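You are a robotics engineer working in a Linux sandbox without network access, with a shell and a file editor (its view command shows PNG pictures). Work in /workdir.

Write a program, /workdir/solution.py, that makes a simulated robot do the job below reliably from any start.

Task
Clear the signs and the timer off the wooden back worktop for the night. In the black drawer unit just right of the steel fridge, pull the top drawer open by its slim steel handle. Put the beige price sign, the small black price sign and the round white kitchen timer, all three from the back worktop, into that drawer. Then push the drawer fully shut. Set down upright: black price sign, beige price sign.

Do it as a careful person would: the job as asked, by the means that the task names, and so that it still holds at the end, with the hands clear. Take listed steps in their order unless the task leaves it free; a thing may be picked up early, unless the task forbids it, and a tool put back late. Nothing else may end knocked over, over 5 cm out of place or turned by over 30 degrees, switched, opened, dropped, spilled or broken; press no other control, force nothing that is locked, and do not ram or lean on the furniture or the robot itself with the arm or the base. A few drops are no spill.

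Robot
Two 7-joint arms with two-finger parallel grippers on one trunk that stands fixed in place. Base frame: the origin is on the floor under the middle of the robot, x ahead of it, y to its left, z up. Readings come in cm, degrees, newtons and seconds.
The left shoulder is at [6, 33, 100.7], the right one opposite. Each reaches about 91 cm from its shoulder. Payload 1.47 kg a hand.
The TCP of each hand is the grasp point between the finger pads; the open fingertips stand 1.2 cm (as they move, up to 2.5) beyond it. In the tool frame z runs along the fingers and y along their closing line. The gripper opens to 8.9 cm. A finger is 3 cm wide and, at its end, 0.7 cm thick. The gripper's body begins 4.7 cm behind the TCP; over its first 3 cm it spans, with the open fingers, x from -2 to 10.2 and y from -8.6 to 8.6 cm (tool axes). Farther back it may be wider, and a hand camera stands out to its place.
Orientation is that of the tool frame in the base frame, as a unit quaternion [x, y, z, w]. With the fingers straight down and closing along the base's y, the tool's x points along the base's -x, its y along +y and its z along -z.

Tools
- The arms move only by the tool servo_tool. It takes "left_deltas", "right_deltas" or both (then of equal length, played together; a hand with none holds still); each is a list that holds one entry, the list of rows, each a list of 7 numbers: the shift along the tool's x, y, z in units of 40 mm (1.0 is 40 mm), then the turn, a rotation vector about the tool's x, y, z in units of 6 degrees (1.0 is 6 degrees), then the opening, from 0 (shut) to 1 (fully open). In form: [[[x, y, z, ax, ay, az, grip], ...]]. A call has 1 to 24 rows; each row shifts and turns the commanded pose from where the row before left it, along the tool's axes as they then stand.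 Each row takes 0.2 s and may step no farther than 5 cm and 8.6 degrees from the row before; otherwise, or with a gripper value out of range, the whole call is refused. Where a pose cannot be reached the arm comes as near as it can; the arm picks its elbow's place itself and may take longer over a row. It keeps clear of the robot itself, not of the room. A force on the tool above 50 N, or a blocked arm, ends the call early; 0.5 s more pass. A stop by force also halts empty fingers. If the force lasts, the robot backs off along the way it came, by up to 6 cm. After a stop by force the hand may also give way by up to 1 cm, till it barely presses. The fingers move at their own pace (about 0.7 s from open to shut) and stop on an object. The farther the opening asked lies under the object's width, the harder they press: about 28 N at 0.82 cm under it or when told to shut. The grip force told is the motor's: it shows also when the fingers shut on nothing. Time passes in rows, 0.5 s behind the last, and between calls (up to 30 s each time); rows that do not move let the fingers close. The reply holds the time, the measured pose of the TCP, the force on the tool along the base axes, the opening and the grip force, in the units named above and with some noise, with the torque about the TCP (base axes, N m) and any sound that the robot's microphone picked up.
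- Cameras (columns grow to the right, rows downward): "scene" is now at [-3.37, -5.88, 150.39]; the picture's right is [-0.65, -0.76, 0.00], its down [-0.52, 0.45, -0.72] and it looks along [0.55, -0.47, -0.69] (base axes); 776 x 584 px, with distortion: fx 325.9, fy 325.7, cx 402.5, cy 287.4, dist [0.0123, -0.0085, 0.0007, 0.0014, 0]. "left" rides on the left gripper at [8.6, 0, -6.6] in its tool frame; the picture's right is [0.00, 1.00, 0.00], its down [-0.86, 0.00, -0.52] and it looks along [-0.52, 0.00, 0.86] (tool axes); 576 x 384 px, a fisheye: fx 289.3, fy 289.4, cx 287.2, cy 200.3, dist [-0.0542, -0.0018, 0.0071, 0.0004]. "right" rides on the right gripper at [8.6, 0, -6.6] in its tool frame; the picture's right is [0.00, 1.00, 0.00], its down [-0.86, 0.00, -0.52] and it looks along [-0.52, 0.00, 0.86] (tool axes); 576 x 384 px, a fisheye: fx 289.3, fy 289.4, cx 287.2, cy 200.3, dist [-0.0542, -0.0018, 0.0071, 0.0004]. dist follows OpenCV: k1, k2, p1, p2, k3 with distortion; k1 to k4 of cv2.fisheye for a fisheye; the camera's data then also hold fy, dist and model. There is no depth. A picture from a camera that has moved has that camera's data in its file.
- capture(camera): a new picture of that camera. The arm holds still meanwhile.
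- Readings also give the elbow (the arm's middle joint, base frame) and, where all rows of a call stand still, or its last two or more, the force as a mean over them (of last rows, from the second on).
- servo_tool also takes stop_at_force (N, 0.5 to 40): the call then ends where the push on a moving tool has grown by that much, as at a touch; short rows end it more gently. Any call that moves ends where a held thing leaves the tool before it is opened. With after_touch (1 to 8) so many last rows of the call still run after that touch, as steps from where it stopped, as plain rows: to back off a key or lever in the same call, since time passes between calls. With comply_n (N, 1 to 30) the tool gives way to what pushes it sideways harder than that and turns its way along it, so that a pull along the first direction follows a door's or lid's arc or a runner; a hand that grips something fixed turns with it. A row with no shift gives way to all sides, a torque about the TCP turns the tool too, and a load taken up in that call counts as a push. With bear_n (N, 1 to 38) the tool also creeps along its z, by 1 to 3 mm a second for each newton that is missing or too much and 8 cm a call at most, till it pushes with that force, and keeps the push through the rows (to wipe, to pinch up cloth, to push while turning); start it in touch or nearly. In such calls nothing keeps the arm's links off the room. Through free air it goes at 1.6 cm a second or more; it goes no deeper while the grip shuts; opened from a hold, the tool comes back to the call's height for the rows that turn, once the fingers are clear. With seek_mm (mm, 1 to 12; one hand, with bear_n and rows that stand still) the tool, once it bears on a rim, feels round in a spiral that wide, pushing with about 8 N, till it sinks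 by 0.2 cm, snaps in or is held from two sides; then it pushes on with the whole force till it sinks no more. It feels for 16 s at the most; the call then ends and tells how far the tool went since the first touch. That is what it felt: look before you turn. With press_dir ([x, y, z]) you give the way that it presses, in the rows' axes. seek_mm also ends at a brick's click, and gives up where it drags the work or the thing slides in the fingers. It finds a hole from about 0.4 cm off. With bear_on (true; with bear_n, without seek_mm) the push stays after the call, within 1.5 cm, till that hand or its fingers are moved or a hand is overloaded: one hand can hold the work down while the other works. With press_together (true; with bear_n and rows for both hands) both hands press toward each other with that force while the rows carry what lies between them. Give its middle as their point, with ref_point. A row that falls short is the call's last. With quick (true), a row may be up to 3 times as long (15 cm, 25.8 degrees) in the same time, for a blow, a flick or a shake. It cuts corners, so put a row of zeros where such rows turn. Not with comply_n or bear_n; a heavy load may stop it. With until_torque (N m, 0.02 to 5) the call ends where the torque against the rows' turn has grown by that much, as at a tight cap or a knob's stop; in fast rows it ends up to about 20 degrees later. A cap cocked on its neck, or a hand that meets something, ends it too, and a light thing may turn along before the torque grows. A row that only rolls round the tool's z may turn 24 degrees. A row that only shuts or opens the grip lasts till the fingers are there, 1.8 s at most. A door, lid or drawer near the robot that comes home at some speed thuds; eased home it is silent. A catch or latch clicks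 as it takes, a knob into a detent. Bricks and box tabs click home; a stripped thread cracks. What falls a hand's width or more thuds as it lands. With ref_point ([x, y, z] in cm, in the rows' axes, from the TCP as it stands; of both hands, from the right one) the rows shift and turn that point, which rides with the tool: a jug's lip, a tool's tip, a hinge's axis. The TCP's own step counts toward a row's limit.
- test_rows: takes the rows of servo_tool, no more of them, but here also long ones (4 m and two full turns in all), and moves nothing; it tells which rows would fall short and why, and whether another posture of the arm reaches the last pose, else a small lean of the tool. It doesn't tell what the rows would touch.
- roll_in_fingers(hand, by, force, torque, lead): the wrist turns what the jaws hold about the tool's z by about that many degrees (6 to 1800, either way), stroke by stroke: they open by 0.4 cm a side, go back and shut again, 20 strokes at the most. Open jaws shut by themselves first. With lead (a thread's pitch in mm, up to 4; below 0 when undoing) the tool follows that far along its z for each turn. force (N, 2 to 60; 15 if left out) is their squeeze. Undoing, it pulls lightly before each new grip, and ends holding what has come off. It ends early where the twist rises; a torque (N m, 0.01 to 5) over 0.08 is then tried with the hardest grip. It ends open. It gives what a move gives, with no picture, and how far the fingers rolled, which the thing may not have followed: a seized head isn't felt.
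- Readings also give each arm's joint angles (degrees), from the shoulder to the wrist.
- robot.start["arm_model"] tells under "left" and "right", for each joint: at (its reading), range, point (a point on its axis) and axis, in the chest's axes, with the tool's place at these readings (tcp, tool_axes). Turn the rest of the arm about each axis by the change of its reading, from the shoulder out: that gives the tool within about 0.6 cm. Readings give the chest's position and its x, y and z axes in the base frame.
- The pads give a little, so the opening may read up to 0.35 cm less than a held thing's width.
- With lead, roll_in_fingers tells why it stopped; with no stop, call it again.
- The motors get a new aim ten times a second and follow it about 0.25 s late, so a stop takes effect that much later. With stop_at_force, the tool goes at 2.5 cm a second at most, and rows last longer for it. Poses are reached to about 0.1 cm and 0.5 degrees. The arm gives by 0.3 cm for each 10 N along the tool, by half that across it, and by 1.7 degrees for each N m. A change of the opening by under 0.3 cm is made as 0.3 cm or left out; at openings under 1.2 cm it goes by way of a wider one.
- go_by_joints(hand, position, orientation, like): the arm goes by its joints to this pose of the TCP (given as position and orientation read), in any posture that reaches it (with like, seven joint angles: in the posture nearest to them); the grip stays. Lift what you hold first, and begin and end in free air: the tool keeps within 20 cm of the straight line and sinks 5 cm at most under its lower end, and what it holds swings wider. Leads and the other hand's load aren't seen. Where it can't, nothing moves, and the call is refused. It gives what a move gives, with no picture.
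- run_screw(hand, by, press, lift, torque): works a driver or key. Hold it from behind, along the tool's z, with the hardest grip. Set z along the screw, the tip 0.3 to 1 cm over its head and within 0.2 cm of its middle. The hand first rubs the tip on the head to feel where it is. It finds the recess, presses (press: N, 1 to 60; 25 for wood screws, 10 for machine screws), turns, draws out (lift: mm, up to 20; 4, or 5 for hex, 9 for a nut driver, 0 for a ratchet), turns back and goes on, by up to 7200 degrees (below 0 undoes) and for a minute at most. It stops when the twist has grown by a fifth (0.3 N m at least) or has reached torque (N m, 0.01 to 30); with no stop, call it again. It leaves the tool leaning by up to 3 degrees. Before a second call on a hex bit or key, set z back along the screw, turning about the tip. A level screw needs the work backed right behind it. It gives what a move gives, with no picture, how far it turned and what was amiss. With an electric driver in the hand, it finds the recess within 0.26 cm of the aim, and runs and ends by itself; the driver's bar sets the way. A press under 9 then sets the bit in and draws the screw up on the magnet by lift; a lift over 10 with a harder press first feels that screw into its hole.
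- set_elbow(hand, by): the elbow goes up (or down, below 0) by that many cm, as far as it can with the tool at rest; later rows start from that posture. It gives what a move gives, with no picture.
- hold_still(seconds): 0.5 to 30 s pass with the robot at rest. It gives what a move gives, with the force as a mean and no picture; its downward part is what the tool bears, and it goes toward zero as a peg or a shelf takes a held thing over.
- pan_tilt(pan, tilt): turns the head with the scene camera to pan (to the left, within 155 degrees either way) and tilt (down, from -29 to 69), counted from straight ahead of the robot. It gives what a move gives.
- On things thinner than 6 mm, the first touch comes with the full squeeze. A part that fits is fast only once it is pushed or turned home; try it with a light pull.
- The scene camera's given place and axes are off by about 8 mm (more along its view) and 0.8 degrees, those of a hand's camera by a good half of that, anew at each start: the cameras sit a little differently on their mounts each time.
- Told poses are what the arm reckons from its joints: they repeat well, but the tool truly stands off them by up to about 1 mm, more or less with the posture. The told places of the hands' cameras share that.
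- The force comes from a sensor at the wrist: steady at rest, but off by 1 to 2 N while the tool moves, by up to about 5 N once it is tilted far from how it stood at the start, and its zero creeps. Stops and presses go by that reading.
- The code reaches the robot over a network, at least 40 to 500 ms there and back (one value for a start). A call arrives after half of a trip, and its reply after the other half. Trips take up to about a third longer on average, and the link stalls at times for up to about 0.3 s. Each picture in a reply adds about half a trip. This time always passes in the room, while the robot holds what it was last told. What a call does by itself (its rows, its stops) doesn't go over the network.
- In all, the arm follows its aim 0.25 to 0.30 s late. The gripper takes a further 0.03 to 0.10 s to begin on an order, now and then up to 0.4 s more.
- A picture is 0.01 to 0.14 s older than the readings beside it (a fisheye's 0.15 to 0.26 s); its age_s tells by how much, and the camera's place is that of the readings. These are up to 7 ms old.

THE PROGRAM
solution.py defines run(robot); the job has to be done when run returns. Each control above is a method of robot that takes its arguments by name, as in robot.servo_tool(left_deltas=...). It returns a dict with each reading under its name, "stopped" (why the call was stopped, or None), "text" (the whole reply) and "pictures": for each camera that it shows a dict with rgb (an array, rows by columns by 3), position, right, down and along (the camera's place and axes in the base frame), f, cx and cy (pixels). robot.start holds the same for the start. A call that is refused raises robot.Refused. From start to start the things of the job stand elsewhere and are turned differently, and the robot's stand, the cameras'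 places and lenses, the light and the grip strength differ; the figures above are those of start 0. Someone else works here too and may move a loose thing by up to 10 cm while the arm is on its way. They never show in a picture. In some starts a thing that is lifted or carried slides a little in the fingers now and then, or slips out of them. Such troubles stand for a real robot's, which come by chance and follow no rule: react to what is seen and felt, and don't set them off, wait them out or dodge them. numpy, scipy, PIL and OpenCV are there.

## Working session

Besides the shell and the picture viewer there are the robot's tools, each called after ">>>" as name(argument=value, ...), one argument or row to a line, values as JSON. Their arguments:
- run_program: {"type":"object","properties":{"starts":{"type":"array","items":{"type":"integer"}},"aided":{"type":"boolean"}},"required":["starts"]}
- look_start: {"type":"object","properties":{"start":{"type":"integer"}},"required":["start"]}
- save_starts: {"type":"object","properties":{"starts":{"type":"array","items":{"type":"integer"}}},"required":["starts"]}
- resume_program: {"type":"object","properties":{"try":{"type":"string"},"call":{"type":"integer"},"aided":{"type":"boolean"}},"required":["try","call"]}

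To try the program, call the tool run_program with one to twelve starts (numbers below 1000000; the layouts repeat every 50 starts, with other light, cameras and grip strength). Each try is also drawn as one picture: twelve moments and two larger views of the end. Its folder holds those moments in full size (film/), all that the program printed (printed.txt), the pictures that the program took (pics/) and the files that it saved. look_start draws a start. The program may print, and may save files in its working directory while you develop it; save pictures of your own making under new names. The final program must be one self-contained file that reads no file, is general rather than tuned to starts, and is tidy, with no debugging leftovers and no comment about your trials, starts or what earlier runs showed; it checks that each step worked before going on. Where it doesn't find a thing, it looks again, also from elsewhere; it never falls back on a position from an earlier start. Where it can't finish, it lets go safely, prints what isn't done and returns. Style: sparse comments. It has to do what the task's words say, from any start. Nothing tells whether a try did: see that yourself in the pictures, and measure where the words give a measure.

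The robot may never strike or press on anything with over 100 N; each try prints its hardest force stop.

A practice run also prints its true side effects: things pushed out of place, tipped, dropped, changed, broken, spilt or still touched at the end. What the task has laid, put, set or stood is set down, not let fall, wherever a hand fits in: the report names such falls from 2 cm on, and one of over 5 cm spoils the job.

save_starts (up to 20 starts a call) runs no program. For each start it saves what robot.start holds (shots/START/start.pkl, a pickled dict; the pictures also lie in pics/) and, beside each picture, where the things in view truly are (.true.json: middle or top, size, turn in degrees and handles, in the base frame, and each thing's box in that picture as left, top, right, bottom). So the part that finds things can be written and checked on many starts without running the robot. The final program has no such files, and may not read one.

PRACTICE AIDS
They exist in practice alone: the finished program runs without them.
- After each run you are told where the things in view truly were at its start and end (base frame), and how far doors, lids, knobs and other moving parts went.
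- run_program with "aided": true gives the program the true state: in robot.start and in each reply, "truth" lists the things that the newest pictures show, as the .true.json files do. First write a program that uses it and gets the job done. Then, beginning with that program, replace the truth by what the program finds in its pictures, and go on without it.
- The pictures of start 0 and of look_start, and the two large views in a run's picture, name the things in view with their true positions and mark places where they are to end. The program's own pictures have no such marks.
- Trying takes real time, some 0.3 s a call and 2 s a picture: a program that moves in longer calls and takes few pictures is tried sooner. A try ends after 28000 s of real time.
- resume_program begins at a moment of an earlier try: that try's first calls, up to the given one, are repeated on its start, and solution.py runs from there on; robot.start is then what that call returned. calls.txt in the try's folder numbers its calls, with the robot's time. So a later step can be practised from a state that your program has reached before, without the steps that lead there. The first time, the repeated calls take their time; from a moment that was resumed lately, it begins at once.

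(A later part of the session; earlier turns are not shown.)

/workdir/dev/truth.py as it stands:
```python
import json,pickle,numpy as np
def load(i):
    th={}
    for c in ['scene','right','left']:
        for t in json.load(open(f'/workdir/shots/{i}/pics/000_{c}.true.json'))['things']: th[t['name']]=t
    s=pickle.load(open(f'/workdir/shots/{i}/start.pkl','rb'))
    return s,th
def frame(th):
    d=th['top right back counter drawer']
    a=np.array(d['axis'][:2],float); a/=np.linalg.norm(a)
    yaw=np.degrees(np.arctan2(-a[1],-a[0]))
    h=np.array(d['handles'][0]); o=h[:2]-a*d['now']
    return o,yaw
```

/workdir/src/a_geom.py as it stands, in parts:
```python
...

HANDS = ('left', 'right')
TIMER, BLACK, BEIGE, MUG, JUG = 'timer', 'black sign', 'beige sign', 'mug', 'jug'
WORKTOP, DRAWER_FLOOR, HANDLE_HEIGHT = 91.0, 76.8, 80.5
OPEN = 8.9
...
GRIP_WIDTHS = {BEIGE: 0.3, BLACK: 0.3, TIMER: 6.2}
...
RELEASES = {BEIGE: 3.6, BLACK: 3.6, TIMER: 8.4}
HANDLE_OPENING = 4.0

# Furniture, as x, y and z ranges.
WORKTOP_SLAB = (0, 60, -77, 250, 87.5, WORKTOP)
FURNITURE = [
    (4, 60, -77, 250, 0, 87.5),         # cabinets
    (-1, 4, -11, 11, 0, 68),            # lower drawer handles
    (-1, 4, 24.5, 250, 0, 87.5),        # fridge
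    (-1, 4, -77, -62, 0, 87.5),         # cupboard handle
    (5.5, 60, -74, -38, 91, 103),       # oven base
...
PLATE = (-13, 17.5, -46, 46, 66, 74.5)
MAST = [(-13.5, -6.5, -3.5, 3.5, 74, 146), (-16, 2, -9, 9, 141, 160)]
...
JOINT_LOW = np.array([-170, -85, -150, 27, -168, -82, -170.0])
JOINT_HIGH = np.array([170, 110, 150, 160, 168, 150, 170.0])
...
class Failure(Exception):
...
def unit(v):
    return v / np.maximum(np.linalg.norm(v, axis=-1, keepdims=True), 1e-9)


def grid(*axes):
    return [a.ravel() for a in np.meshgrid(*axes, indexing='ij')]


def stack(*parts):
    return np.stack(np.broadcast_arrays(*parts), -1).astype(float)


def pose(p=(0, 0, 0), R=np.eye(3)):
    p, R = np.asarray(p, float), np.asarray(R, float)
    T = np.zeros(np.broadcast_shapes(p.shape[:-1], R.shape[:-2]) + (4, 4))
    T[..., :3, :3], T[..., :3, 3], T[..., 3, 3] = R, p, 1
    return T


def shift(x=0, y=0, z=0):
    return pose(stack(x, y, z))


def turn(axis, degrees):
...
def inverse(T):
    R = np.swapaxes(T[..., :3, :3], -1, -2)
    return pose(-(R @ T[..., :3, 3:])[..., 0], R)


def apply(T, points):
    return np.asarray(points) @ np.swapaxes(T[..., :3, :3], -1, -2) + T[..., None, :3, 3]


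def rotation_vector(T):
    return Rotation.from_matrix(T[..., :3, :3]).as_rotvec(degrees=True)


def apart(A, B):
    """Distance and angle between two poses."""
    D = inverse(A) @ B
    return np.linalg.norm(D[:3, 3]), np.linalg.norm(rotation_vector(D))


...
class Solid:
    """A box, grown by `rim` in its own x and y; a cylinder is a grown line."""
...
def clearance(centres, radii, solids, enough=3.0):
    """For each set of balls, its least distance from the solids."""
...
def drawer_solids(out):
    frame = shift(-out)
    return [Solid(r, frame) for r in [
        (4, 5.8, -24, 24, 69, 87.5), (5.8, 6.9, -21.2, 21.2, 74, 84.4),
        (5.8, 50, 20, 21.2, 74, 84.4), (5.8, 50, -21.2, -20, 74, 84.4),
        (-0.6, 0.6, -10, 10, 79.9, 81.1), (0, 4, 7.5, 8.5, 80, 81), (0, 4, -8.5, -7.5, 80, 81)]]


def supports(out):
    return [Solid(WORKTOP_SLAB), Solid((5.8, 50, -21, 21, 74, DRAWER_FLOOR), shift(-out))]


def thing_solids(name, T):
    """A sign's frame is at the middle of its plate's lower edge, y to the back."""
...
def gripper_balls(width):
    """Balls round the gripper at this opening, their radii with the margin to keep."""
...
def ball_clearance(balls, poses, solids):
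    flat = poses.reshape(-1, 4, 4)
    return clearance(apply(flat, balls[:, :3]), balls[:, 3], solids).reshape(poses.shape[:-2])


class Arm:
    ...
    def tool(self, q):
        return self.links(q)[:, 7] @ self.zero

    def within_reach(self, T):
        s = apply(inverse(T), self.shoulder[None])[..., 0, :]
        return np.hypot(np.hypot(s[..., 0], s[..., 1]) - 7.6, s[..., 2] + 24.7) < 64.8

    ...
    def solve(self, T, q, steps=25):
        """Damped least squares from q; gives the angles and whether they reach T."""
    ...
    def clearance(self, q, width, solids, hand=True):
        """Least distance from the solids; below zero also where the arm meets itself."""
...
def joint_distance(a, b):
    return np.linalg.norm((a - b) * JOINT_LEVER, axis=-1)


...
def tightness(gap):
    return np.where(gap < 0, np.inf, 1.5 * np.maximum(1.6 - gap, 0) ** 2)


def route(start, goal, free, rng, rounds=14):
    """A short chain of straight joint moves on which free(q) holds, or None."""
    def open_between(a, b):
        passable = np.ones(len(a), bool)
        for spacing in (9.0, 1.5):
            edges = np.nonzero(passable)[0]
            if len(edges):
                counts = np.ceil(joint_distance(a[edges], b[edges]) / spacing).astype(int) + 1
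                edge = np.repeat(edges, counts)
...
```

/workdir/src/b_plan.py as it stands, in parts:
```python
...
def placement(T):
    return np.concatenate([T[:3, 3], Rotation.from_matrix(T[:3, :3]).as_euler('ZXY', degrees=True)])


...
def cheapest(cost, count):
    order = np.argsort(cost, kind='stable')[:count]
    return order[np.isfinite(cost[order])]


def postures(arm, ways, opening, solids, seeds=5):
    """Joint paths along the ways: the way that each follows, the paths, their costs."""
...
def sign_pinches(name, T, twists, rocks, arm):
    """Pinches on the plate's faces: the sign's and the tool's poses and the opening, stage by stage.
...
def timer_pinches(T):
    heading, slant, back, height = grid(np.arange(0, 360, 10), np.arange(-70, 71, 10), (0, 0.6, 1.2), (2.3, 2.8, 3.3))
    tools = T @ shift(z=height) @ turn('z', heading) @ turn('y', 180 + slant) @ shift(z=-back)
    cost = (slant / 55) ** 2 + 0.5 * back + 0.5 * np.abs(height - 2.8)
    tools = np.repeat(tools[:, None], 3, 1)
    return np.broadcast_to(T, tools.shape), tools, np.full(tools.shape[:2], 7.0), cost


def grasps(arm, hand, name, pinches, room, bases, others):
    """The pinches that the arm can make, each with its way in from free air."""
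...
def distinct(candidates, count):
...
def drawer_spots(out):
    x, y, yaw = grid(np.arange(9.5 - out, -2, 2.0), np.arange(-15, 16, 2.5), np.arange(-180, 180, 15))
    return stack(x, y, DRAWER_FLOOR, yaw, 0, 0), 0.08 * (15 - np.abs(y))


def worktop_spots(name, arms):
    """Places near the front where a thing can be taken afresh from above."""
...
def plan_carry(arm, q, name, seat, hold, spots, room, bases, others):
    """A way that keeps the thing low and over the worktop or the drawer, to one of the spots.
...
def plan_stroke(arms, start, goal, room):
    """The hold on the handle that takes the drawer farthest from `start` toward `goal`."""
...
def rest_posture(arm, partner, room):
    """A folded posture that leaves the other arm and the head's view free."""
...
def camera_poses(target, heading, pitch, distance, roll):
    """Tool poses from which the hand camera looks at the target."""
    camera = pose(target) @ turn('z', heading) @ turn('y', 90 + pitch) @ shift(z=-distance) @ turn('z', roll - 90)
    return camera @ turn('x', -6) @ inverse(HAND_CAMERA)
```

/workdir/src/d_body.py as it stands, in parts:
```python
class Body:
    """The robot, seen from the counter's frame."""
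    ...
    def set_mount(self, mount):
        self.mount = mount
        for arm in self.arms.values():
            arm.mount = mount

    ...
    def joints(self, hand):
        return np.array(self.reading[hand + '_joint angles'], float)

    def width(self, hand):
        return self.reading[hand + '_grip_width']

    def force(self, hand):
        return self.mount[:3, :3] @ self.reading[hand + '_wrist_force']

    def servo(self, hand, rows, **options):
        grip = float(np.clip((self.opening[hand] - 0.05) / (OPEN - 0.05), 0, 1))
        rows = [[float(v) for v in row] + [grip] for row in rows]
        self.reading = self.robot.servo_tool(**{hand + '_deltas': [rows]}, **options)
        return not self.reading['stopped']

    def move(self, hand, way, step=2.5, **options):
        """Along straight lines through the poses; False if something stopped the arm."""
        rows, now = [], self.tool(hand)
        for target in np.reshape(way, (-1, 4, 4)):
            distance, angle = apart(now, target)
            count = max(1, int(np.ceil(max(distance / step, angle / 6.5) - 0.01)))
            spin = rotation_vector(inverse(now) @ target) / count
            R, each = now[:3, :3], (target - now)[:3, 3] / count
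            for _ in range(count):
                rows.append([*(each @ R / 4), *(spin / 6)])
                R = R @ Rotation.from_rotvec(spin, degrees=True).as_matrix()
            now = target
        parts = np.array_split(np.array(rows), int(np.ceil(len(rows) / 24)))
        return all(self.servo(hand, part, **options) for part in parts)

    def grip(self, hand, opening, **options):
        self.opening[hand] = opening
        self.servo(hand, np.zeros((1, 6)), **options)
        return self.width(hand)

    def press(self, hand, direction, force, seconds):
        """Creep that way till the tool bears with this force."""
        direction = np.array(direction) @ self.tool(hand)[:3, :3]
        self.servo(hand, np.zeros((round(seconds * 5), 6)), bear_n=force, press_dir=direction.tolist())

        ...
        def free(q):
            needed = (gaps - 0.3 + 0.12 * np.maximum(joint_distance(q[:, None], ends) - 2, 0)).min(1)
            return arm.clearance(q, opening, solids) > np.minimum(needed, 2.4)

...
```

```bash
cd /workdir; cat > src/e_job.py <<'E'


class Job:
    def __init__(self, robot):
        self.body = Body(robot)
        self.arms = self.body.arms
        self.things = {}
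        self.out = self.wide = 0.0
        self.rests = {}
        self.parked = set()

    # The room.

    def fixtures(self):
        return [Solid(r) for r in FURNITURE] + [Solid(r, self.body.mount) for r in [PLATE] + MAST]

    def room(self, hand):
        other = OTHER[hand]
        return self.fixtures() + self.arms[other].solids(self.rests[other], OPEN)

    def others(self, name=None):
        return [s for key, T in self.things.items() if key != name for s in thing_solids(key, T)]

    def everything(self, hand):
        other = OTHER[hand]
        arm = self.arms[other].solids(self.body.joints(other), self.body.opening[other])
        return self.fixtures() + arm + supports(self.out) + drawer_solids(self.out) + self.others()

    # Free moves.

    def plan_rests(self):
        x, y = grid(np.linspace(PLATE[0], PLATE[1], 16), np.linspace(PLATE[2], PLATE[3], 47))
        plate = apply(self.body.mount, stack(x, y, 0))
        self.wide = min(29.0, 2.0 - plate[np.abs(plate[:, 1]) < 26, 0].max(initial=-99))
        solids = self.fixtures() + supports(self.wide) + drawer_solids(self.wide) + [Solid(CLUTTER)]
        self.rests = {hand: rest_posture(self.arms[hand], self.arms[OTHER[hand]], solids) for hand in HANDS}

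    def park(self, hand):
        if hand not in self.parked and self.body.travel(hand, self.rests[hand], self.everything(hand)):
            self.parked.add(hand)
        return hand in self.parked

    def go(self, hand, q):
        if not (self.park(OTHER[hand]) or self.park(hand) and self.park(OTHER[hand])):
            raise Failure('the idle arm finds no way to its rest')
        self.parked.discard(hand)
        return self.body.travel(hand, q, self.everything(hand))

    # The drawer.

    def slide(self, goal):
        body = self.body
        for _ in range(5):
            if abs(self.out - goal) < (2.5 if goal else 0.3):
                return
            rooms = {hand: self.room(hand) + self.others() for hand in HANDS}
            for hand, way, path, end in plan_stroke(self.arms, self.out, goal, rooms):
                if self.go(hand, path[0]):
                    break
            else:
                raise Failure('no arm reaches the handle')
            body.grip(hand, HANDLE_OPENING)
            body.move(hand, way[0])
            self.note('handle', hand)
            if body.move(hand, way[2], stop_at_force=10) and 0.7 < body.grip(hand, 0) < 1.5:
                self.stroke(hand, way[2], end)
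            body.grip(hand, HANDLE_OPENING)
            body.move(hand, body.tool(hand) @ shift(z=-7))
            self.note('let go', hand)
            self.measure_drawer(hand)
        raise Failure('the drawer does not go where it should')

    def stroke(self, hand, start, end):
        body, travel = self.body, self.out - end - (0 if end else 1.0)
        ease = (1 - np.cos(np.linspace(0, np.pi, 24)[1:])) / 2
        body.move(hand, shift(ease * travel) @ start)
        log('stroke', body.force(hand), body.width(hand))
        if not end and body.width(hand) > 0.7:
            body.press(hand, (1, 0, 0), 14, 3.0)
            log('home', body.force(hand), body.width(hand))
        moved = body.tool(hand)[0, 3] - start[0, 3]
        for name, T in self.things.items():
            if T[2, 3] < WORKTOP - 5:
                self.things[name] = shift(moved) @ T
        self.out -= moved

    # The things.

    def plan(self, name):
        """The best grasp and carry: straight into the drawer, or first to a handier place."""
        T, others, bases = self.things[name], self.others(name), supports(self.out)
        rooms = {hand: self.room(hand) + drawer_solids(self.out) for hand in HANDS}
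        targets = ((drawer_spots(self.out), 0), (worktop_spots(name, self.arms), 4))
        best, least = None, np.inf
        for twists, rocks, floor in PINCH_KINDS[:1 if name == TIMER else None]:
            if least < floor:
                break
            found = []
            for hand, arm in self.arms.items():
                pinches = timer_pinches(T) if name == TIMER else sign_pinches(name, T, twists, rocks, arm)
                found += grasps(arm, hand, name, pinches, rooms[hand], bases, others)
            for grasp in distinct(found, 6):
                for spots, detour in targets:
                    if grasp.cost + detour + 1.2 < least:
                        carry = plan_carry(self.arms[grasp.hand], grasp.path[-1], name, grasp.seat, grasp.hold,
                                           spots, rooms[grasp.hand], bases, others)
                        if carry and grasp.cost + 0.6 * carry.cost + detour < least:
                            best, least = (grasp, carry), grasp.cost + 0.6 * carry.cost + detour
        return best

    def holds(self, hand, name):
        return abs(self.body.width(hand) - GRIP_WIDTHS[name]) < (0.5 if name == TIMER else 0.2)

    def pick(self, name, grasp):
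        body, hand = self.body, grasp.hand
        if not self.go(hand, grasp.path[0]):
            return False
        body.grip(hand, grasp.opening)
        body.move(hand, grasp.way[0])
        self.note('pre ' + name, hand)
        body.move(hand, grasp.way[2], step=1.5)
        self.note('near ' + name, hand)
        if body.move(hand, grasp.way[-1], stop_at_force=8):
            if grasp.spans[0] > 1 and name != TIMER:
                spans = np.maximum(np.minimum(grasp.spans, grasp.opening), 1.3)
                body.move(hand, grasp.closing[[0, 0, 0, 1, 2, 3, 4, 5, 6]], step=0.3,
                          openings=np.concatenate([np.linspace(grasp.opening, spans[0], 4)[1:], spans[1:]]))
                log('guided', body.force(hand), body.reading['stopped'])
            body.grip(hand, 0)
            log('pinch', body.width(hand), body.force(hand))
            self.note('pinch ' + name, hand)
            if self.holds(hand, name):
                return True
        body.grip(hand, grasp.opening)
        body.move(hand, grasp.way[::-1], step=1.5)
        return False

    def set_down(self, name, grasp, carry):
        body, hand = self.body, grasp.hand
        if not body.move(hand, carry.way[1:5], step=1.5) or not self.holds(hand, name):
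            log('LOST lifting', body.reading['text'][:300])
            return False
        self.note('lift ' + name, hand)
        if not body.move(hand, carry.way[5:-3], step=1.8) or not self.holds(hand, name):
            log('LOST carrying', body.reading['text'][:300])
            return False
        self.note('above ' + name, 'scene')
        body.move(hand, shift(z=4) @ carry.way[-1], step=1.5)
        body.move(hand, shift(z=0.8) @ carry.way[-1], stop_at_force=6)
        if not self.holds(hand, name):
            log('LOST lowering', body.reading['text'][:300])
            return False
        body.press(hand, (0, 0, -1), 4, 2.0)
        log('down', (body.tool(hand) - carry.way[-1])[:3, 3], body.force(hand))
        body.grip(hand, RELEASES[name])
        self.things[name] = carry.end
        body.move(hand, shift(z=np.array([2, 4, 8, 13])) @ body.tool(hand), step=1.5)
        self.note('put ' + name, hand)
        return True

    def put_away(self, name):
        for _ in range(6):
            if self.things[name][2, 3] < WORKTOP - 5:
                return
            self.look_at(name)
            plan = self.plan(name)
            if plan is None:
                raise Failure(f'no way to take the {name}')
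            grasp, carry = plan
            log('plan', name, grasp.hand, round(grasp.cost, 1), grasp.opening, 'pitch', np.degrees(np.arcsin(-grasp.way[-1][2, 2])).round(),
                (placement(grasp.seat) - placement(self.things[name]) + 180)[3:5] % 360 - 180, round(carry.cost, 1), placement(carry.end)[:4])
            if self.pick(name, grasp) and not self.set_down(name, grasp, carry):
                self.note('lost ' + name, grasp.hand)
                self.note('lost ' + name, 'scene')
                self.body.move(grasp.hand, shift(z=8) @ self.body.tool(grasp.hand))
        raise Failure(f'the {name} could not be put away')

    def view(self, target, heading, pitch, distance, hands=HANDS, spread=1.0):
        """Bring a hand camera to look at the target, about from this way; gives the hand."""
        h, p, d, roll = grid(np.arange(-45, 46, 15), (-20, -10, 0, 10), (0, 5, 11), (-40, 0, 40, 180))
        tools = camera_poses(target, heading + h, pitch + p, distance + d, roll)
        cost = ((h / 20) ** 2 + (p / 12) ** 2 + (d / 6) ** 2) / spread + np.abs(roll) / 80
        found = []
        for hand in hands:
            arm, solids = self.arms[hand], self.room(hand) + supports(self.out) + drawer_solids(self.out) + self.others()
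            if len(self.things) < 5:
                solids.append(Solid(CLUTTER))
            gap = ball_clearance(gripper_balls(OPEN), tools, solids)
            total = np.where(arm.within_reach(tools), cost + tightness(gap - 1.5), np.inf)
            best = cheapest(total, 50)
            which, path, strain = postures(arm, tools[best, None], OPEN, solids, 3)
            total = total[best[which]] + 2 * strain + joint_distance(path[:, 0], self.body.joints(hand)) / 80
            found += [(total[k], hand, path[k, 0]) for k in cheapest(total, 2)]
        for _, hand, q in sorted(found, key=lambda f: f[0]):
            if self.go(hand, q):
                return hand
        return None

    def run(self):
        self.find_counter()
        self.plan_rests()
        self.survey()
        self.slide(self.wide)
        for name in (BEIGE, BLACK, TIMER):
            self.put_away(name)
        self.check_drawer()
        self.slide(0)
        for hand in HANDS:
            self.park(hand)
E
cat > src/y_stub.py <<'E'

import pickle, time
np.set_printoptions(precision=1, suppress=True, linewidth=220)
NAMES = {'beige price sign': BEIGE, 'price sign': BLACK, 'kitchen timer': TIMER, 'mug': MUG, 'milk jug': JUG}
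OFF = {BEIGE: (0, -1.85), BLACK: (0, -1.15), TIMER: (0, 0), MUG: (-1.9, 0), JUG: (-1.9, 0)}
DRAWER = 'top right back counter drawer'
LOG = []
def log(*a):
    print(*a)
class Aided(Job):
    def take(self, r):
        for t in r.get('truth') or []:
            old = self.truth.get(t['name'])
            if t['name'] in NAMES and old and np.linalg.norm(np.subtract(old['centre'], t['centre'])) > 0.3 and t['centre'][2] > 88 and abs(t['foot_top_z'][0] - 91) < 0.2:
                print('   MOVED', t['name'], old['centre'], old['yaw'], '->', t['centre'], t['yaw'], t['tilt'])
            self.truth[t['name']] = t
    def note(self, label, cam):
        r = self.body.robot.capture(camera=cam); self.take(r)
        d = dict(r['pictures'][cam]); d['png'] = cv2.imencode('.png', d.pop('rgb'))[1]
        LOG.append(dict(label=label, cam=cam, pic=d, truth=r.get('truth'), known=dict(self.truth), mount=self.body.mount,
                        reading={k: v for k, v in self.body.reading.items() if k not in ('pictures', 'truth', 'text', 'arm_model')}))
        key = label.split(' ', 1)[-1]
        for n, k in NAMES.items():
            if k == key and n in self.truth:
                t = self.truth[n]; c = apply(self.body.mount, [t['centre']])[0]
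                print('  ', label, 't', self.body.reading['time_s'], c, 'yaw', t['yaw'], 'tilt', t['tilt'], t['foot_top_z'], '' if n in [x['name'] for x in r['truth']] else '(old)')
    def find_counter(self):
        self.truth = {}; self.take(self.body.robot.start)
        d = self.truth[DRAWER]; a = unit(np.array(d['axis'], float))
        o = np.array(d['handles'][0]) - a * d['now']
        self.body.set_mount(inverse(pose((o[0], o[1], 0)) @ turn('z', np.degrees(np.arctan2(-a[1], -a[0])))))
        self.out = d['now']
    def update(self):
        for n, k in NAMES.items():
            if n in self.truth:
                t = self.truth[n]
                self.things[k] = self.body.mount @ pose((*t['centre'][:2], 91 if t['centre'][2] > 88 else DRAWER_FLOOR)) @ turn('z', t['yaw']) @ shift(*OFF[k])
    def head(self, target):
        p = apply(inverse(self.body.mount), [target])[0] - (-3, 0, 150)
        self.body.reading = self.body.robot.pan_tilt(pan=float(np.degrees(np.arctan2(p[1], p[0]))), tilt=float(np.degrees(np.arctan2(-p[2], np.hypot(p[0], p[1])))))
    def survey(self):
        self.update()
        self.park('left'); self.park('right'); self.park('left')
        self.head((5, 0, 88)); self.note('scene', 'scene')
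        for target, heading, pitch, distance in (((0, 0, 78), 0, 35, 36), ((16, 20, 93), 15, 58, 38), ((18, -2, 93), 0, 58, 38), ((18, -24, 93), -25, 58, 36), ((18, -20, 93), 25, 45, 38)):
            hand = self.view(target, heading, pitch, distance)
            if hand: self.note('survey', hand)
            else: print('no view', target)
            self.update()
    def look_at(self, name):
        self.update()
        T = self.things[name]
        hand = self.view(T[:3, 3] + (0, 0, 3), -25 if T[1, 3] < -15 else 0, 55, 25, spread=3)
        if hand: self.note('look ' + name, hand)
        self.update()
    def measure_drawer(self, hand):
        print('drawer felt', round(self.out, 2), 'true', self.truth[DRAWER]['now'])
        self.out = self.truth[DRAWER]['now']
    def check_drawer(self):
        for y in (8, -8):
            hand = self.view((3.5 - self.out / 2, y, 80), -4 * y, 70, 34, spread=3)
            if hand: self.note('drawer', hand)
def run(robot):
    job = Aided(robot); t0 = time.time()
    try:
        job.run()
    except Failure as e:
        print('FAILURE', e)
    finally:
        job.note('end', 'scene')
        pickle.dump(LOG, open('log.pkl', 'wb'))
        print('time', job.body.reading['time_s'], 'real', round(time.time() - t0))
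E
python3 - <<'E'
p='/workdir/src/a_geom.py'; s=open(p).read()
s=s.replace("HANDS = ('left', 'right')\n","HANDS = ('left', 'right')\nOTHER = {'left': 'right', 'right': 'left'}\n")
s=s.replace("HANDLE_OPENING = 4.0\n","""HANDLE_OPENING = 4.0
# Twists and rocks that a pinch may give a sign, and the least that such a plan costs.
PINCH_KINDS = [((0,), (0,), 0), ((-30, -15, 0, 15, 30), (-24, -12, 0, 12, 24), 5),
               ((-45, -30, -15, 0, 15, 30, 45), (-48, -36, 36, 46, 56, 64), 9)]
""")
s=s.replace("FURNITURE = [","CLUTTER = (0, 42, -38, 41, WORKTOP, 101.5)\nFURNITURE = [")
open(p,'w').write(s)
p='/workdir/src/d_body.py'; s=open(p).read()
old=s[s.index("    def servo("):s.index("    def grip(")]
new='''    def servo(self, hand, rows, **options):
        """Rows of shift, turn and opening; False if something stopped the arm."""
        self.opening[hand] = rows[-1][6]
        rows = np.array(rows) / (4, 4, 4, 6, 6, 6, OPEN)
        self.reading = self.robot.servo_tool(**{hand + '_deltas': [rows.tolist()]}, **options)
        return not self.reading['stopped']

    def move(self, hand, way, step=2.5, openings=None, **options):
        """Along straight lines through the poses; False if something stopped the arm."""
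        rows, now, opening = [], self.tool(hand), self.opening[hand]
        way = np.reshape(way, (-1, 4, 4))
        for target, wanted in zip(way, [opening] * len(way) if openings is None else openings):
            distance, angle = apart(now, target)
            count = max(1, int(np.ceil(max(distance / step, angle / 6.5) - 0.01)))
            spin = rotation_vector(inverse(now) @ target) / count
            R, each = now[:3, :3], (target - now)[:3, 3] / count
            for between in np.linspace(opening, wanted, count + 1)[1:]:
                rows.append([*(each @ R), *spin, between])
                R = R @ Rotation.from_rotvec(spin, degrees=True).as_matrix()
            now, opening = target, wanted
        parts = np.array_split(np.array(rows), int(np.ceil(len(rows) / 24)))
        return all(self.servo(hand, part, **options) for part in parts)

'''
s=s.replace(old,new)
s=s.replace("""    def grip(self, hand, opening, **options):
        self.opening[hand] = opening
        self.servo(hand, np.zeros((1, 6)), **options)
""","""    def grip(self, hand, opening):
        self.servo(hand, [[0] * 6 + [opening]])
""")
s=s.replace("self.servo(hand, np.zeros((round(seconds * 5), 6)), bear_n=force, press_dir=direction.tolist())","self.servo(hand, [[0] * 6 + [self.opening[hand]]] * round(seconds * 5), bear_n=force, press_dir=direction.tolist())")
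open(p,'w').write(s)
E
cat > dev/build.sh <<'E'
#!/bin/bash
cd /workdir/src; cat "$@" > /workdir/solution.py; python3 -m py_compile /workdir/solution.py && wc -l /workdir/solution.py
E
chmod +x dev/build.sh; dev/build.sh a_geom.py b_plan.py d_body.py e_job.py y_stub.py
```

```text
1000 /workdir/solution.py
```

>>> run_program(
  starts=[4],
  aided=true,
)

```text
start 4: the program ran to its end; ended at 38 s after 21 calls; force stops 0; side effects: none; picture: runs/008_start4/film.png
truly, at the start (base frame, cm): top right back counter drawer middle [73.5, 14.0, 78.8], slid to 3.0 (shut 0.0, open 47.5); kitchen timer middle [62.9, -19.0, 92.7], turned 125.0 degrees; price sign middle [72.9, 3.1, 93.9], turned -32.0 degrees; beige price sign middle [57.9, -4.1, 95.0], turned -100.0 degrees; oven door middle [55.1, -41.0, 122.9], turned to 0.0 degrees (shut 0.0, open 88.0); dial middle [62.9, -19.0, 95.8], turned to 0.0 degrees (shut 0.0, open 355.0); mug middle [67.0, 17.8, 95.7], turned -70.0 degrees; milk jug middle [65.0, 29.8, 96.0], turned -90.0 degrees
truly, at the end (base frame, cm): top right back counter drawer middle [73.5, 14.0, 78.8], slid to 3.0 (shut 0.0, open 47.5); kitchen timer middle [62.9, -19.0, 92.7], turned 125.0 degrees; price sign middle [72.9, 3.1, 93.9], turned -32.0 degrees; beige price sign middle [57.9, -4.1, 95.0], turned -100.0 degrees; oven door middle [55.1, -41.0, 122.9], turned to 0.0 degrees (shut 0.0, open 88.0); oven power switch middle [56.6, -53.2, 97.5], turned to 9.0 degrees (shut -9.0, open 9.0); dial middle [62.9, -19.0, 95.8], turned to 0.0 degrees (shut 0.0, open 355.0); mug middle [67.0, 17.8, 95.7], turned -70.0 degrees; milk jug middle [65.0, 29.8, 96.0], turned -90.0 degrees; oven time dial middle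 [54.1, -29.3, 147.5], turned to 0.0 degrees (shut 0.0, open 180.0)
truly, parts that move: top right back counter drawer slides from 0 (shut) to 475 (open) mm: 30 at the start, 30 to 30 on the way, 30 at the end; oven door turns from 0 (shut) to 88 (open) degrees: 0 at the start, 0 to 0 on the way, 0 at the end; dial turns from 0 (shut) to 355 (open) degrees: 0 at the start, 0 to 0 on the way, 0 at the end; right espresso machine steam knob turns from 0 (shut) to 90 (open) degrees: 0 at the start, 0 to 0 on the way, 0 at the end; oven power switch turns from -9 (shut) to 9 (open) degrees: 9 at the start, 9 to 9 on the way, 9 at the end; oven time dial turns from 0 (shut) to 180 (open) degrees: 0 at the start, 0 to 0 on the way, 0 at the end
FAILURE the idle arm finds no way to its rest
time 35.4 real 40
```

```bash
cd /workdir; cut -c1-250 runs/008_start4/calls.txt; wc -l src/*
```

```text
1 2.5 s go_by_joints
2 5.0 s go_by_joints
3 7.8 s go_by_joints
4 9.6 s go_by_joints
5 10.9 s pan_tilt
6 11.0 s capture
7 12.7 s go_by_joints
8 14.6 s go_by_joints
9 17.9 s go_by_joints
10 19.0 s go_by_joints
11 19.1 s capture
12 24.3 s go_by_joints
13 26.6 s go_by_joints
14 28.9 s go_by_joints
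15 31.3 s go_by_joints
16 31.4 s capture
17 33.2 s go_by_joints
18 33.3 s capture
19 35.4 s go_by_joints
20 35.5 s capture
21 38.2 s capture
  376 src/a_geom.py
  253 src/b_plan.py
   90 src/d_body.py
  209 src/e_job.py
   72 src/y_stub.py
 1000 total
```

View /workdir/runs/008_start4/film.png

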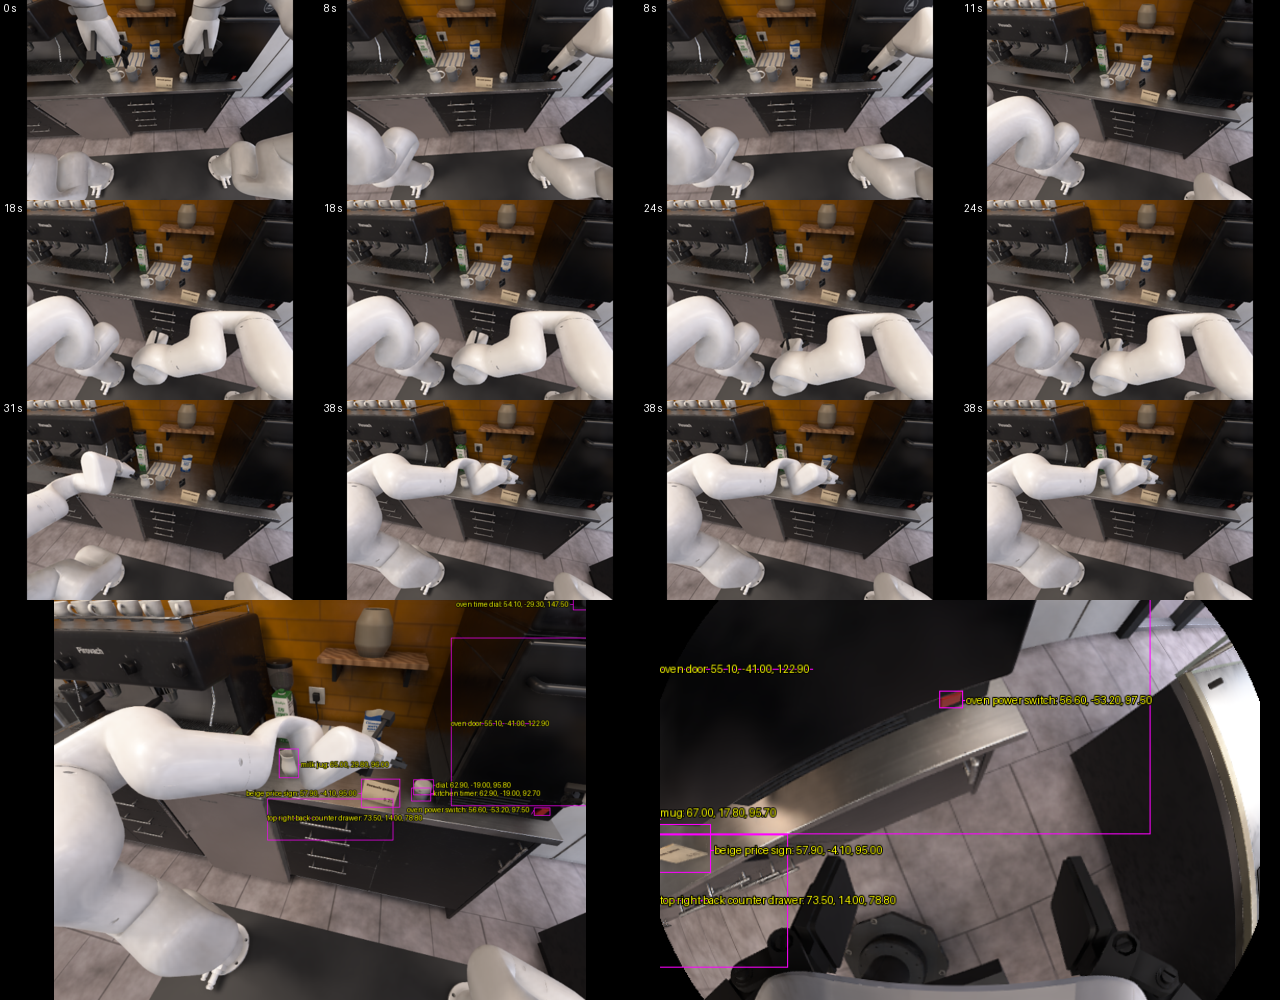

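```bash
cd /workdir; cat > dev/fake.py <<'E'
"""Kinematic stand-in for the robot, for planner checks."""
import sys,time,pickle,copy; sys.path[:0]=['/workdir/dev']
import numpy as np
from truth import load,frame
def module(*files):
    g={'__name__':'sol'}; src=''.join(open('/workdir/src/'+f).read() for f in files); open('/tmp/sol_%d.py'%__import__('os').getpid(),'w').write(src)
    exec(compile(src,'/tmp/sol_%d.py'%__import__('os').getpid(),'exec'),g); return type('M',(),{k:staticmethod(v) if callable(v) else v for k,v in g.items() if not k.startswith('__')}),g
class Refused(Exception): pass
class Fake:
    Refused=Refused
    def __init__(s,M,i):
        s.M=M; st,th=load(i); s.start=dict(st); s.arms={h:M.Arm(st,h) for h in M.HANDS}
        s.q={h:np.array(st[h+'_joint angles'],float) for h in M.HANDS}; s.w={h:8.9 for h in M.HANDS}; s.t=0; s.calls=0; s.obj=None
        o,yaw=frame(th); s.mount=M.inverse(M.pose((*o,0))@M.turn('z',yaw)); s.th=th; s.rng=np.random.default_rng(i); s.expect=0
    def reading(s,stopped=None):
        r={'stopped':stopped,'text':'','time_s':round(s.t,1)}; s.calls+=1
        for h,a in s.arms.items():
            T=a.tool(s.q[h])[0]; r[h+'_position']=T[:3,3].tolist(); r[h+'_orientation']=s.M.Rotation.from_matrix(T[:3,:3]).as_quat().tolist()
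            r[h+'_joint angles']=s.q[h].tolist(); r[h+'_grip_width']=max(s.w[h],s.expect) if s.w[h]<0.1 else s.w[h]; r[h+'_wrist_force']=[0,0,0]
        return r
    def go_by_joints(s,hand,position,orientation,like):
        q=np.array(like)+s.rng.normal(size=7)*0.7; T=s.arms[hand].tool(np.array(like))
        q,ok=s.arms[hand].solve(T,q[None]); s.q[hand]=q[0]; s.t+=2; return s.reading()
    def pan_tilt(s,pan,tilt): return s.reading()
    def servo_tool(s,left_deltas=None,right_deltas=None,**o):
        h='left' if left_deltas else 'right'; rows=np.array((left_deltas or right_deltas)[0]); a=s.arms[h]; T=a.tool(s.q[h])[0]
        assert len(rows)<=24 and (np.linalg.norm(rows[:,:3],axis=1)<=1.25).all() and (np.linalg.norm(rows[:,3:6],axis=1)<=8.6/6).all() and (rows[:,6]>=0).all() and (rows[:,6]<=1).all()
        for r in rows:
            T=T@s.M.pose(r[:3]*4,s.M.Rotation.from_rotvec(r[3:6]*6,degrees=True).as_matrix())
            q,ok=a.solve(T[None],s.q[h][None]); s.q[h]=q[0]; s.w[h]=r[6]*8.9; s.t+=.2
            if not ok[0]: s.short=getattr(s,'short',0)+1
        s.t+=.6; return s.reading()
E
cat > dev/offline.py <<'E'
from fake import *
M,g=module('a_geom.py','b_plan.py','d_body.py','e_job.py','y_stub.py')
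class Off(g['Aided']):
    def note(s,label,cam):
        r=s.body.robot
        if label=='handle': r.expect=1.17
        if label.startswith('pre '): r.expect=M.GRIP_WIDTHS[label[4:]]
    def take(s,r): s.truth=dict(s.body.robot.th)
    def update(s):
        if not s.things: super().update()
    def measure_drawer(s,hand): s.out=max(s.out,0) if s.out>1.5 else 0
tr=M.Body.travel
def travel(s,hand,goal,solids):
    t=time.time(); c=s.robot.calls; q0=s.joints(hand); ok=tr(s,hand,goal,solids)
    if not ok or time.time()-t>2.5: print('  travel',hand,ok,round(time.time()-t,1),s.robot.calls-c,q0.round(),goal.round(),s.arms[hand].clearance(np.array([q0,goal]),s.opening[hand],solids))
    return ok
g['Body'].travel=travel
g['log']=lambda *a: print(' ',*a) if a[0]=='plan' else None
for i in map(int,sys.argv[1:]):
    r=Fake(M,i); j=Off(r); t=time.time(); print('start',i)
    try: j.run()
    except M.Failure as e: print('  FAILURE',e)
    print('  done',round(time.time()-t),'s; sim',round(r.t),'calls',r.calls,'short',getattr(r,'short',0),flush=True)
E
export OMP_NUM_THREADS=1 OPENBLAS_NUM_THREADS=1; python3 dev/offline.py 4 0
```

```text
start 4
  travel right False 1.5 0 [ 75.  29.  19. 120. -88.  90. 148.] [ 69.  32.  -8.  66. -49.  50.  71.] [2. 3.]
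  travel right False 1.5 0 [ 75.  29.  19. 120. -88.  90. 148.] [ 70.  32.  -9.  66. -48.  49.  70.] [2. 3.]
  travel left False 1.3 0 [ 18.  -9.  16. 125. -42.   9.  49.] [-75. -20.   0. 135.   0.  50.   0.] [3. 3.]
  travel left False 1.2 0 [ 18.  -9.  16. 125. -42.   9.  49.] [-75. -20.   0. 135.   0.  50.   0.] [3. 3.]
  FAILURE the idle arm finds no way to its rest
  done 6 s; sim 28 calls 15 short 0
start 0
  travel right False 1.3 0 [  62.  -45.  -20.  105.  -16.  118. -139.] [-112.  -20.    0.  135.    0.   50.    0.] [3. 3.]
  travel right False 1.4 0 [  62.  -45.  -20.  105.  -16.  118. -139.] [-112.  -20.    0.  135.    0.   50.    0.] [3. 3.]
  travel right False 1.4 0 [  62.  -45.  -20.  105.  -16.  118. -139.] [-112.  -20.    0.  135.    0.   50.    0.] [3. 3.]
  FAILURE the idle arm finds no way to its rest
  done 4 s; sim 2 calls 2 short 0
```

```bash
cd /workdir; cat > /tmp/t4.py <<'E'
import sys; sys.path.insert(0,'/workdir/dev')
from fake import *
M,g=module('a_geom.py','b_plan.py','d_body.py','e_job.py','y_stub.py')
for i,h,a,b in [(4,'left',[18,-9,16,125,-42,9,49],[-75,-20,0,135,0,50,0]),(4,'right',[75,29,19,120,-88,90,148],[69,32,-8,66,-49,50,71]),(0,'right',[62,-45,-20,105,-16,118,-139],[-112,-20,0,135,0,50,0])]:
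    r=Fake(M,i); j=g['Aided'](r); j.take=lambda x:None; j.truth=r.th; j.body.set_mount(r.mount); j.out=3; j.update(); j.plan_rests()
    sol=j.room(h)+M.supports(3)+M.drawer_solids(3)+j.others()
    q=np.linspace(a,b,12); arm=j.arms[h]
    print(i,h,'own',arm.clearance(q,8.9,[]))
    for k,s in enumerate(sol):
        c=arm.clearance(q,8.9,[s])
        if (c<np.minimum(2.4,arm.clearance(q,8.9,[]))).any(): print(k,s.low,s.high,c)
E
python3 /tmp/t4.py
```

```text
4 left own [3. 3. 3. 3. 3. 3. 3. 3. 3. 3. 3. 3.]
7 [ 4. 41. 91.] [ 60. 130. 147.] [ 3.   3.   3.   3.   3.   0.4 -1.8  3.   3.   3.   3.   3. ]
4 right own [3. 3. 3. 3. 3. 3. 3. 3. 3. 3. 3. 3.]
21 [-53.6  11.4  77.8] [-38.4  26.6  93. ] [3.  3.  2.1 3.  3.  3.  3.  3.  3.  3.  3.  3. ]
22 [-53.6  11.4  81.1] [-38.4  26.6  96.3] [3.  2.7 0.6 0.6 2.6 3.  3.  3.  3.  3.  3.  3. ]
23 [-56.9  13.   93.7] [-42.9  27.  107.7] [3.  3.  3.  2.3 2.6 3.  3.  3.  3.  3.  3.  3. ]
24 [-53.   12.   93.7] [-39.   26.  107.7] [ 3.   3.   1.  -0.4 -0.6  0.2  2.   3.   3.   3.   3.   3. ]
25 [-49.1  11.   93.7] [-35.1  25.  107.7] [ 3.   2.6  0.1 -2.1 -3.3 -3.2 -1.4  2.2  3.   3.   3.   3. ]
26 [-53.8  12.5  86.9] [-40.2  26.1 100.5] [3.  3.  1.6 0.4 1.  3.  3.  3.  3.  3.  3.  3. ]
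27 [-45.1  10.1  93.9] [-31.5  23.7 107.5] [ 3.   1.3 -0.4 -2.6 -4.6 -5.7 -3.4  0.1  3.   3.   3.   3. ]
28 [-45.9   8.8  98.1] [-32.3  22.4 111.7] [ 3.   1.2 -1.5 -3.9 -6.  -6.6 -5.6 -3.2  1.   3.   3.   3. ]
29 [-46.8   7.4 102.4] [-33.2  21.  116. ] [ 2.4 -0.4 -2.4 -4.  -7.  -7.3 -5.6 -3.4 -1.   2.6  3.   3. ]
30 [-51.6   8.3 104.4] [-38.4  21.5 117.6] [ 1.9 -0.2 -0.8 -1.6 -3.8 -2.7 -0.5  1.8  3.   3.   3.   3. ]
31 [-52.5   7.4 107.3] [-39.3  20.6 120.5] [ 2.2 -0.2 -1.2 -0.3 -1.6 -2.1  0.1  2.5  3.   3.   3.   3. ]
32 [-53.5   6.6 110.1] [-40.3  19.8 123.3] [ 2.7  0.9 -0.4 -0.1  1.1 -0.3  0.8  3.   3.   3.   3.   3. ]
33 [-54.4   5.8 112.9] [-41.2  19.  126.1] [3.  2.  1.1 1.1 2.4 2.2 2.2 3.  3.  3.  3.  3. ]
0 right own [3. 3. 3. 3. 3. 3. 3. 3. 3. 3. 3. 3.]
4 [  5.5 -74.   91. ] [ 60. -38. 103.] [3.  3.  3.  3.  3.  3.  3.  3.  3.  1.6 3.  3. ]
5 [  1. -74. 103.] [ 60.  -37.5 166. ] [  3.    3.    3.    3.    2.2  -2.4  -7.2 -11.1 -14.6 -11.   -1.4   3. ]
6 [ -4.  -73.  132.5] [  1.  -38.  136.5] [ 3.   3.   3.   3.  -0.3 -3.  -6.1 -7.1 -5.8 -3.7  0.3  3. ]
```

```bash
cd /workdir; python3 - <<'E'
p='/workdir/src/a_geom.py'; s=open(p).read()
s=s[:s.index("def route(")]+'''def route(start, goal, free, rng, rounds=16):
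    """A short chain of straight joint moves on which free(q) holds, or None."""
    def open_between(a, b):
        passable = np.ones(len(a), bool)
        for spacing in (25.0, 7.0, 1.8):
            edges = np.nonzero(passable)[0]
            if len(edges):
                counts = np.ceil(joint_distance(a[edges], b[edges]) / spacing).astype(int) + 1
                edge = np.repeat(edges, counts)
                part = np.concatenate([np.arange(1, n + 1) / n for n in counts])[:, None]
                passable[edge[~free(a[edge] + part * (b[edge] - a[edge]))]] = False
        return passable

    def length(chain):
        return joint_distance(np.array(chain[1:]), np.array(chain[:-1])).sum()

    if open_between(start[None], goal[None])[0]:
        return [start, goal]
    trees = [[start]], [[goal]]
    for attempt in range(rounds):
        side = attempt % 2
        own, other = (np.array([chain[-1] for chain in trees[k]]) for k in (side, 1 - side))
        parent = rng.integers(len(own), size=150) * (rng.random(150) < 0.6)
        noise = rng.normal(size=(150, 7)) * 18 * rng.uniform(0.2, 1.2 + 0.15 * attempt, (150, 1))
        new = own[parent] + rng.uniform(0, 0.6, (150, 7)) * (other[0] - own[parent]) + noise
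        new = np.clip(new, JOINT_LOW, JOINT_HIGH)
        keep = np.nonzero(free(new))[0][:50]
        keep = keep[open_between(own[parent[keep]], new[keep])]
        grown = [trees[side][parent[k]] + [new[k]] for k in keep]
        trees[side].extend(grown)
        nearest = joint_distance(new[keep, None], other).argmin(1)
        i, j = np.unique([np.tile(np.arange(len(keep)), 2), np.append(nearest, 0 * nearest)], axis=1)
        chains = [grown[i[k]] + trees[1 - side][j[k]][::-1] for k in np.nonzero(open_between(new[keep[i]], other[j]))[0]]
        if chains:
            return min(chains, key=length)[::1 - 2 * side]
    return None
'''
open(p,'w').write(s)
E
export OMP_NUM_THREADS=1 OPENBLAS_NUM_THREADS=1; (python3 dev/offline.py $(seq 0 14) > /tmp/o1.txt 2>&1 &  python3 dev/offline.py $(seq 15 29) > /tmp/o2.txt 2>&1; wait); cat /tmp/o1.txt /tmp/o2.txt | grep -v "^  plan" | cut -c1-190 | paste -sd' ' | sed 's/start/\nstart/g'
```

```text
start 0   done 14 s; sim 203 calls 109 short 0 
start 1   travel right False 1.1 0 [  75.   31.   31.  113.  -45.   99. -126.] [-45. -25.   0.  95.   0. 100.   0.] [0.8 3. ]   travel right False 1.1 0 [  75.   31.   31.  113.  -45.   99. -126.] [-45. -25.   0.  95.   0. 100.   0.] [0.8 3. ]   FAILURE the idle arm finds no way to its rest   done 5 s; sim 61 calls 33 short 0 
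start 2   done 7 s; sim 191 calls 101 short 0 
start 3   done 9 s; sim 189 calls 102 short 0 
start 4   travel right False 1.4 0 [ 41. -36.   7. 145.   6.  36.  -3.] [  53.   78.   73.  103. -102.  145. -115.] [3.  0.6]   done 12 s; sim 186 calls 103 short 0 
start 5   done 15 s; sim 165 calls 89 short 0 
start 6   done 11 s; sim 170 calls 92 short 0 
start 7   travel right False 1.2 0 [-45. -20.   0. 135.   0.  50.  -0.] [  85.   40.   19.  111.  -53.  105. -113.] [3.  0.3]   done 16 s; sim 215 calls 115 short 0 
start 8   done 9 s; sim 209 calls 113 short 0 
start 9   done 9 s; sim 189 calls 102 short 0 
start 10   done 7 s; sim 166 calls 91 short 0 
start 11   done 7 s; sim 181 calls 97 short 0 
start 12   done 10 s; sim 182 calls 99 short 0 
start 13   done 11 s; sim 168 calls 91 short 0 
start 14   done 9 s; sim 175 calls 96 short 0 
start 15   done 8 s; sim 165 calls 91 short 0 
start 16   done 9 s; sim 179 calls 98 short 0 
start 17   travel left False 1.2 0 [  36.  -13.   -4.   82.   -1.  110. -148.] [-135.  -20.    0.  135.    0.   50.    0.] [1.8 1.9]   travel left False 0.8 0 [  36.  -13.   -4.   82.   -1.  110. -148.] [-135.  -20.    0.  135.    0.   50.    0.] [1.8 1.9]   travel left False 0.9 0 [ 48.  34. -14.  64. -48.  57.  77.] [-135.  -20.    0.  135.    0.   50.    0.] [3.  1.9]   travel left False 0.8 0 [ 48.  34. -14.  64. -48.  57.  77.] [-135.  -20.    0.  135.    0.   50.    0.] [3.  1.9]   FAILURE the idle arm finds no way to its rest   done 4 s; sim 14 calls 8 short 0 
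start 18   done 11 s; sim 182 calls 99 short 0 
start 19   done 13 s; sim 235 calls 125 short 0 
start 20   done 7 s; sim 164 calls 91 short 0 
start 21   done 8 s; sim 182 calls 101 short 0 
start 22   travel right False 1.4 0 [  64.   18.   14.  126.  -48.   81. -119.] [-120.  -20.    0.  135.    0.   50.    0.] [2.2 3. ]   travel right False 1.4 0 [ 48.  -4. -32. 118.   3.  93. -16.] [-120.  -20.    0.  135.    0.   50.    0.] [3. 3.]   travel right False 1.1 0 [-120.  -20.    0.  135.    0.   50.   -0.] [ 99.  32. -13. 122. -42.  89.  67.] [3.  1.5]   travel right False 1.2 0 [-120.  -20.    0.  135.    0.   50.   -0.] [ 90.  32.  -3. 122. -45.  92.  69.] [3.  1.2]   travel right False 0.8 0 [-120.  -20.    0.  135.    0.   50.   -0.] [  86.   32.    0.  122.  -47.   93. -109.] [3.  1.1]   done 26 s; sim 348 calls 183 short 0 
start 23   travel right False 1.1 0 [  70.   25.   35.  117.  -39.   94. -133.] [-52. -25.   0.  95.   0. 100.   0.] [0.2 3. ]   travel right False 1.2 0 [  70.   25.   35.  117.  -39.   94. -133.] [-52. -25.   0.  95.   0. 100.   0.] [0.2 3. ]   FAILURE the idle arm finds no way to its rest   done 4 s; sim 51 calls 28 short 0 
start 24   done 10 s; sim 177 calls 96 short 0 
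start 25   done 6 s; sim 168 calls 93 short 0 
start 26   done 15 s; sim 195 calls 104 short 0 
start 27   done 13 s; sim 209 calls 111 short 0 
start 28   FAILURE the timer could not be put away   done 22 s; sim 414 calls 227 short 0 
start 29   done 8 s; sim 200 calls 110 short 0
```

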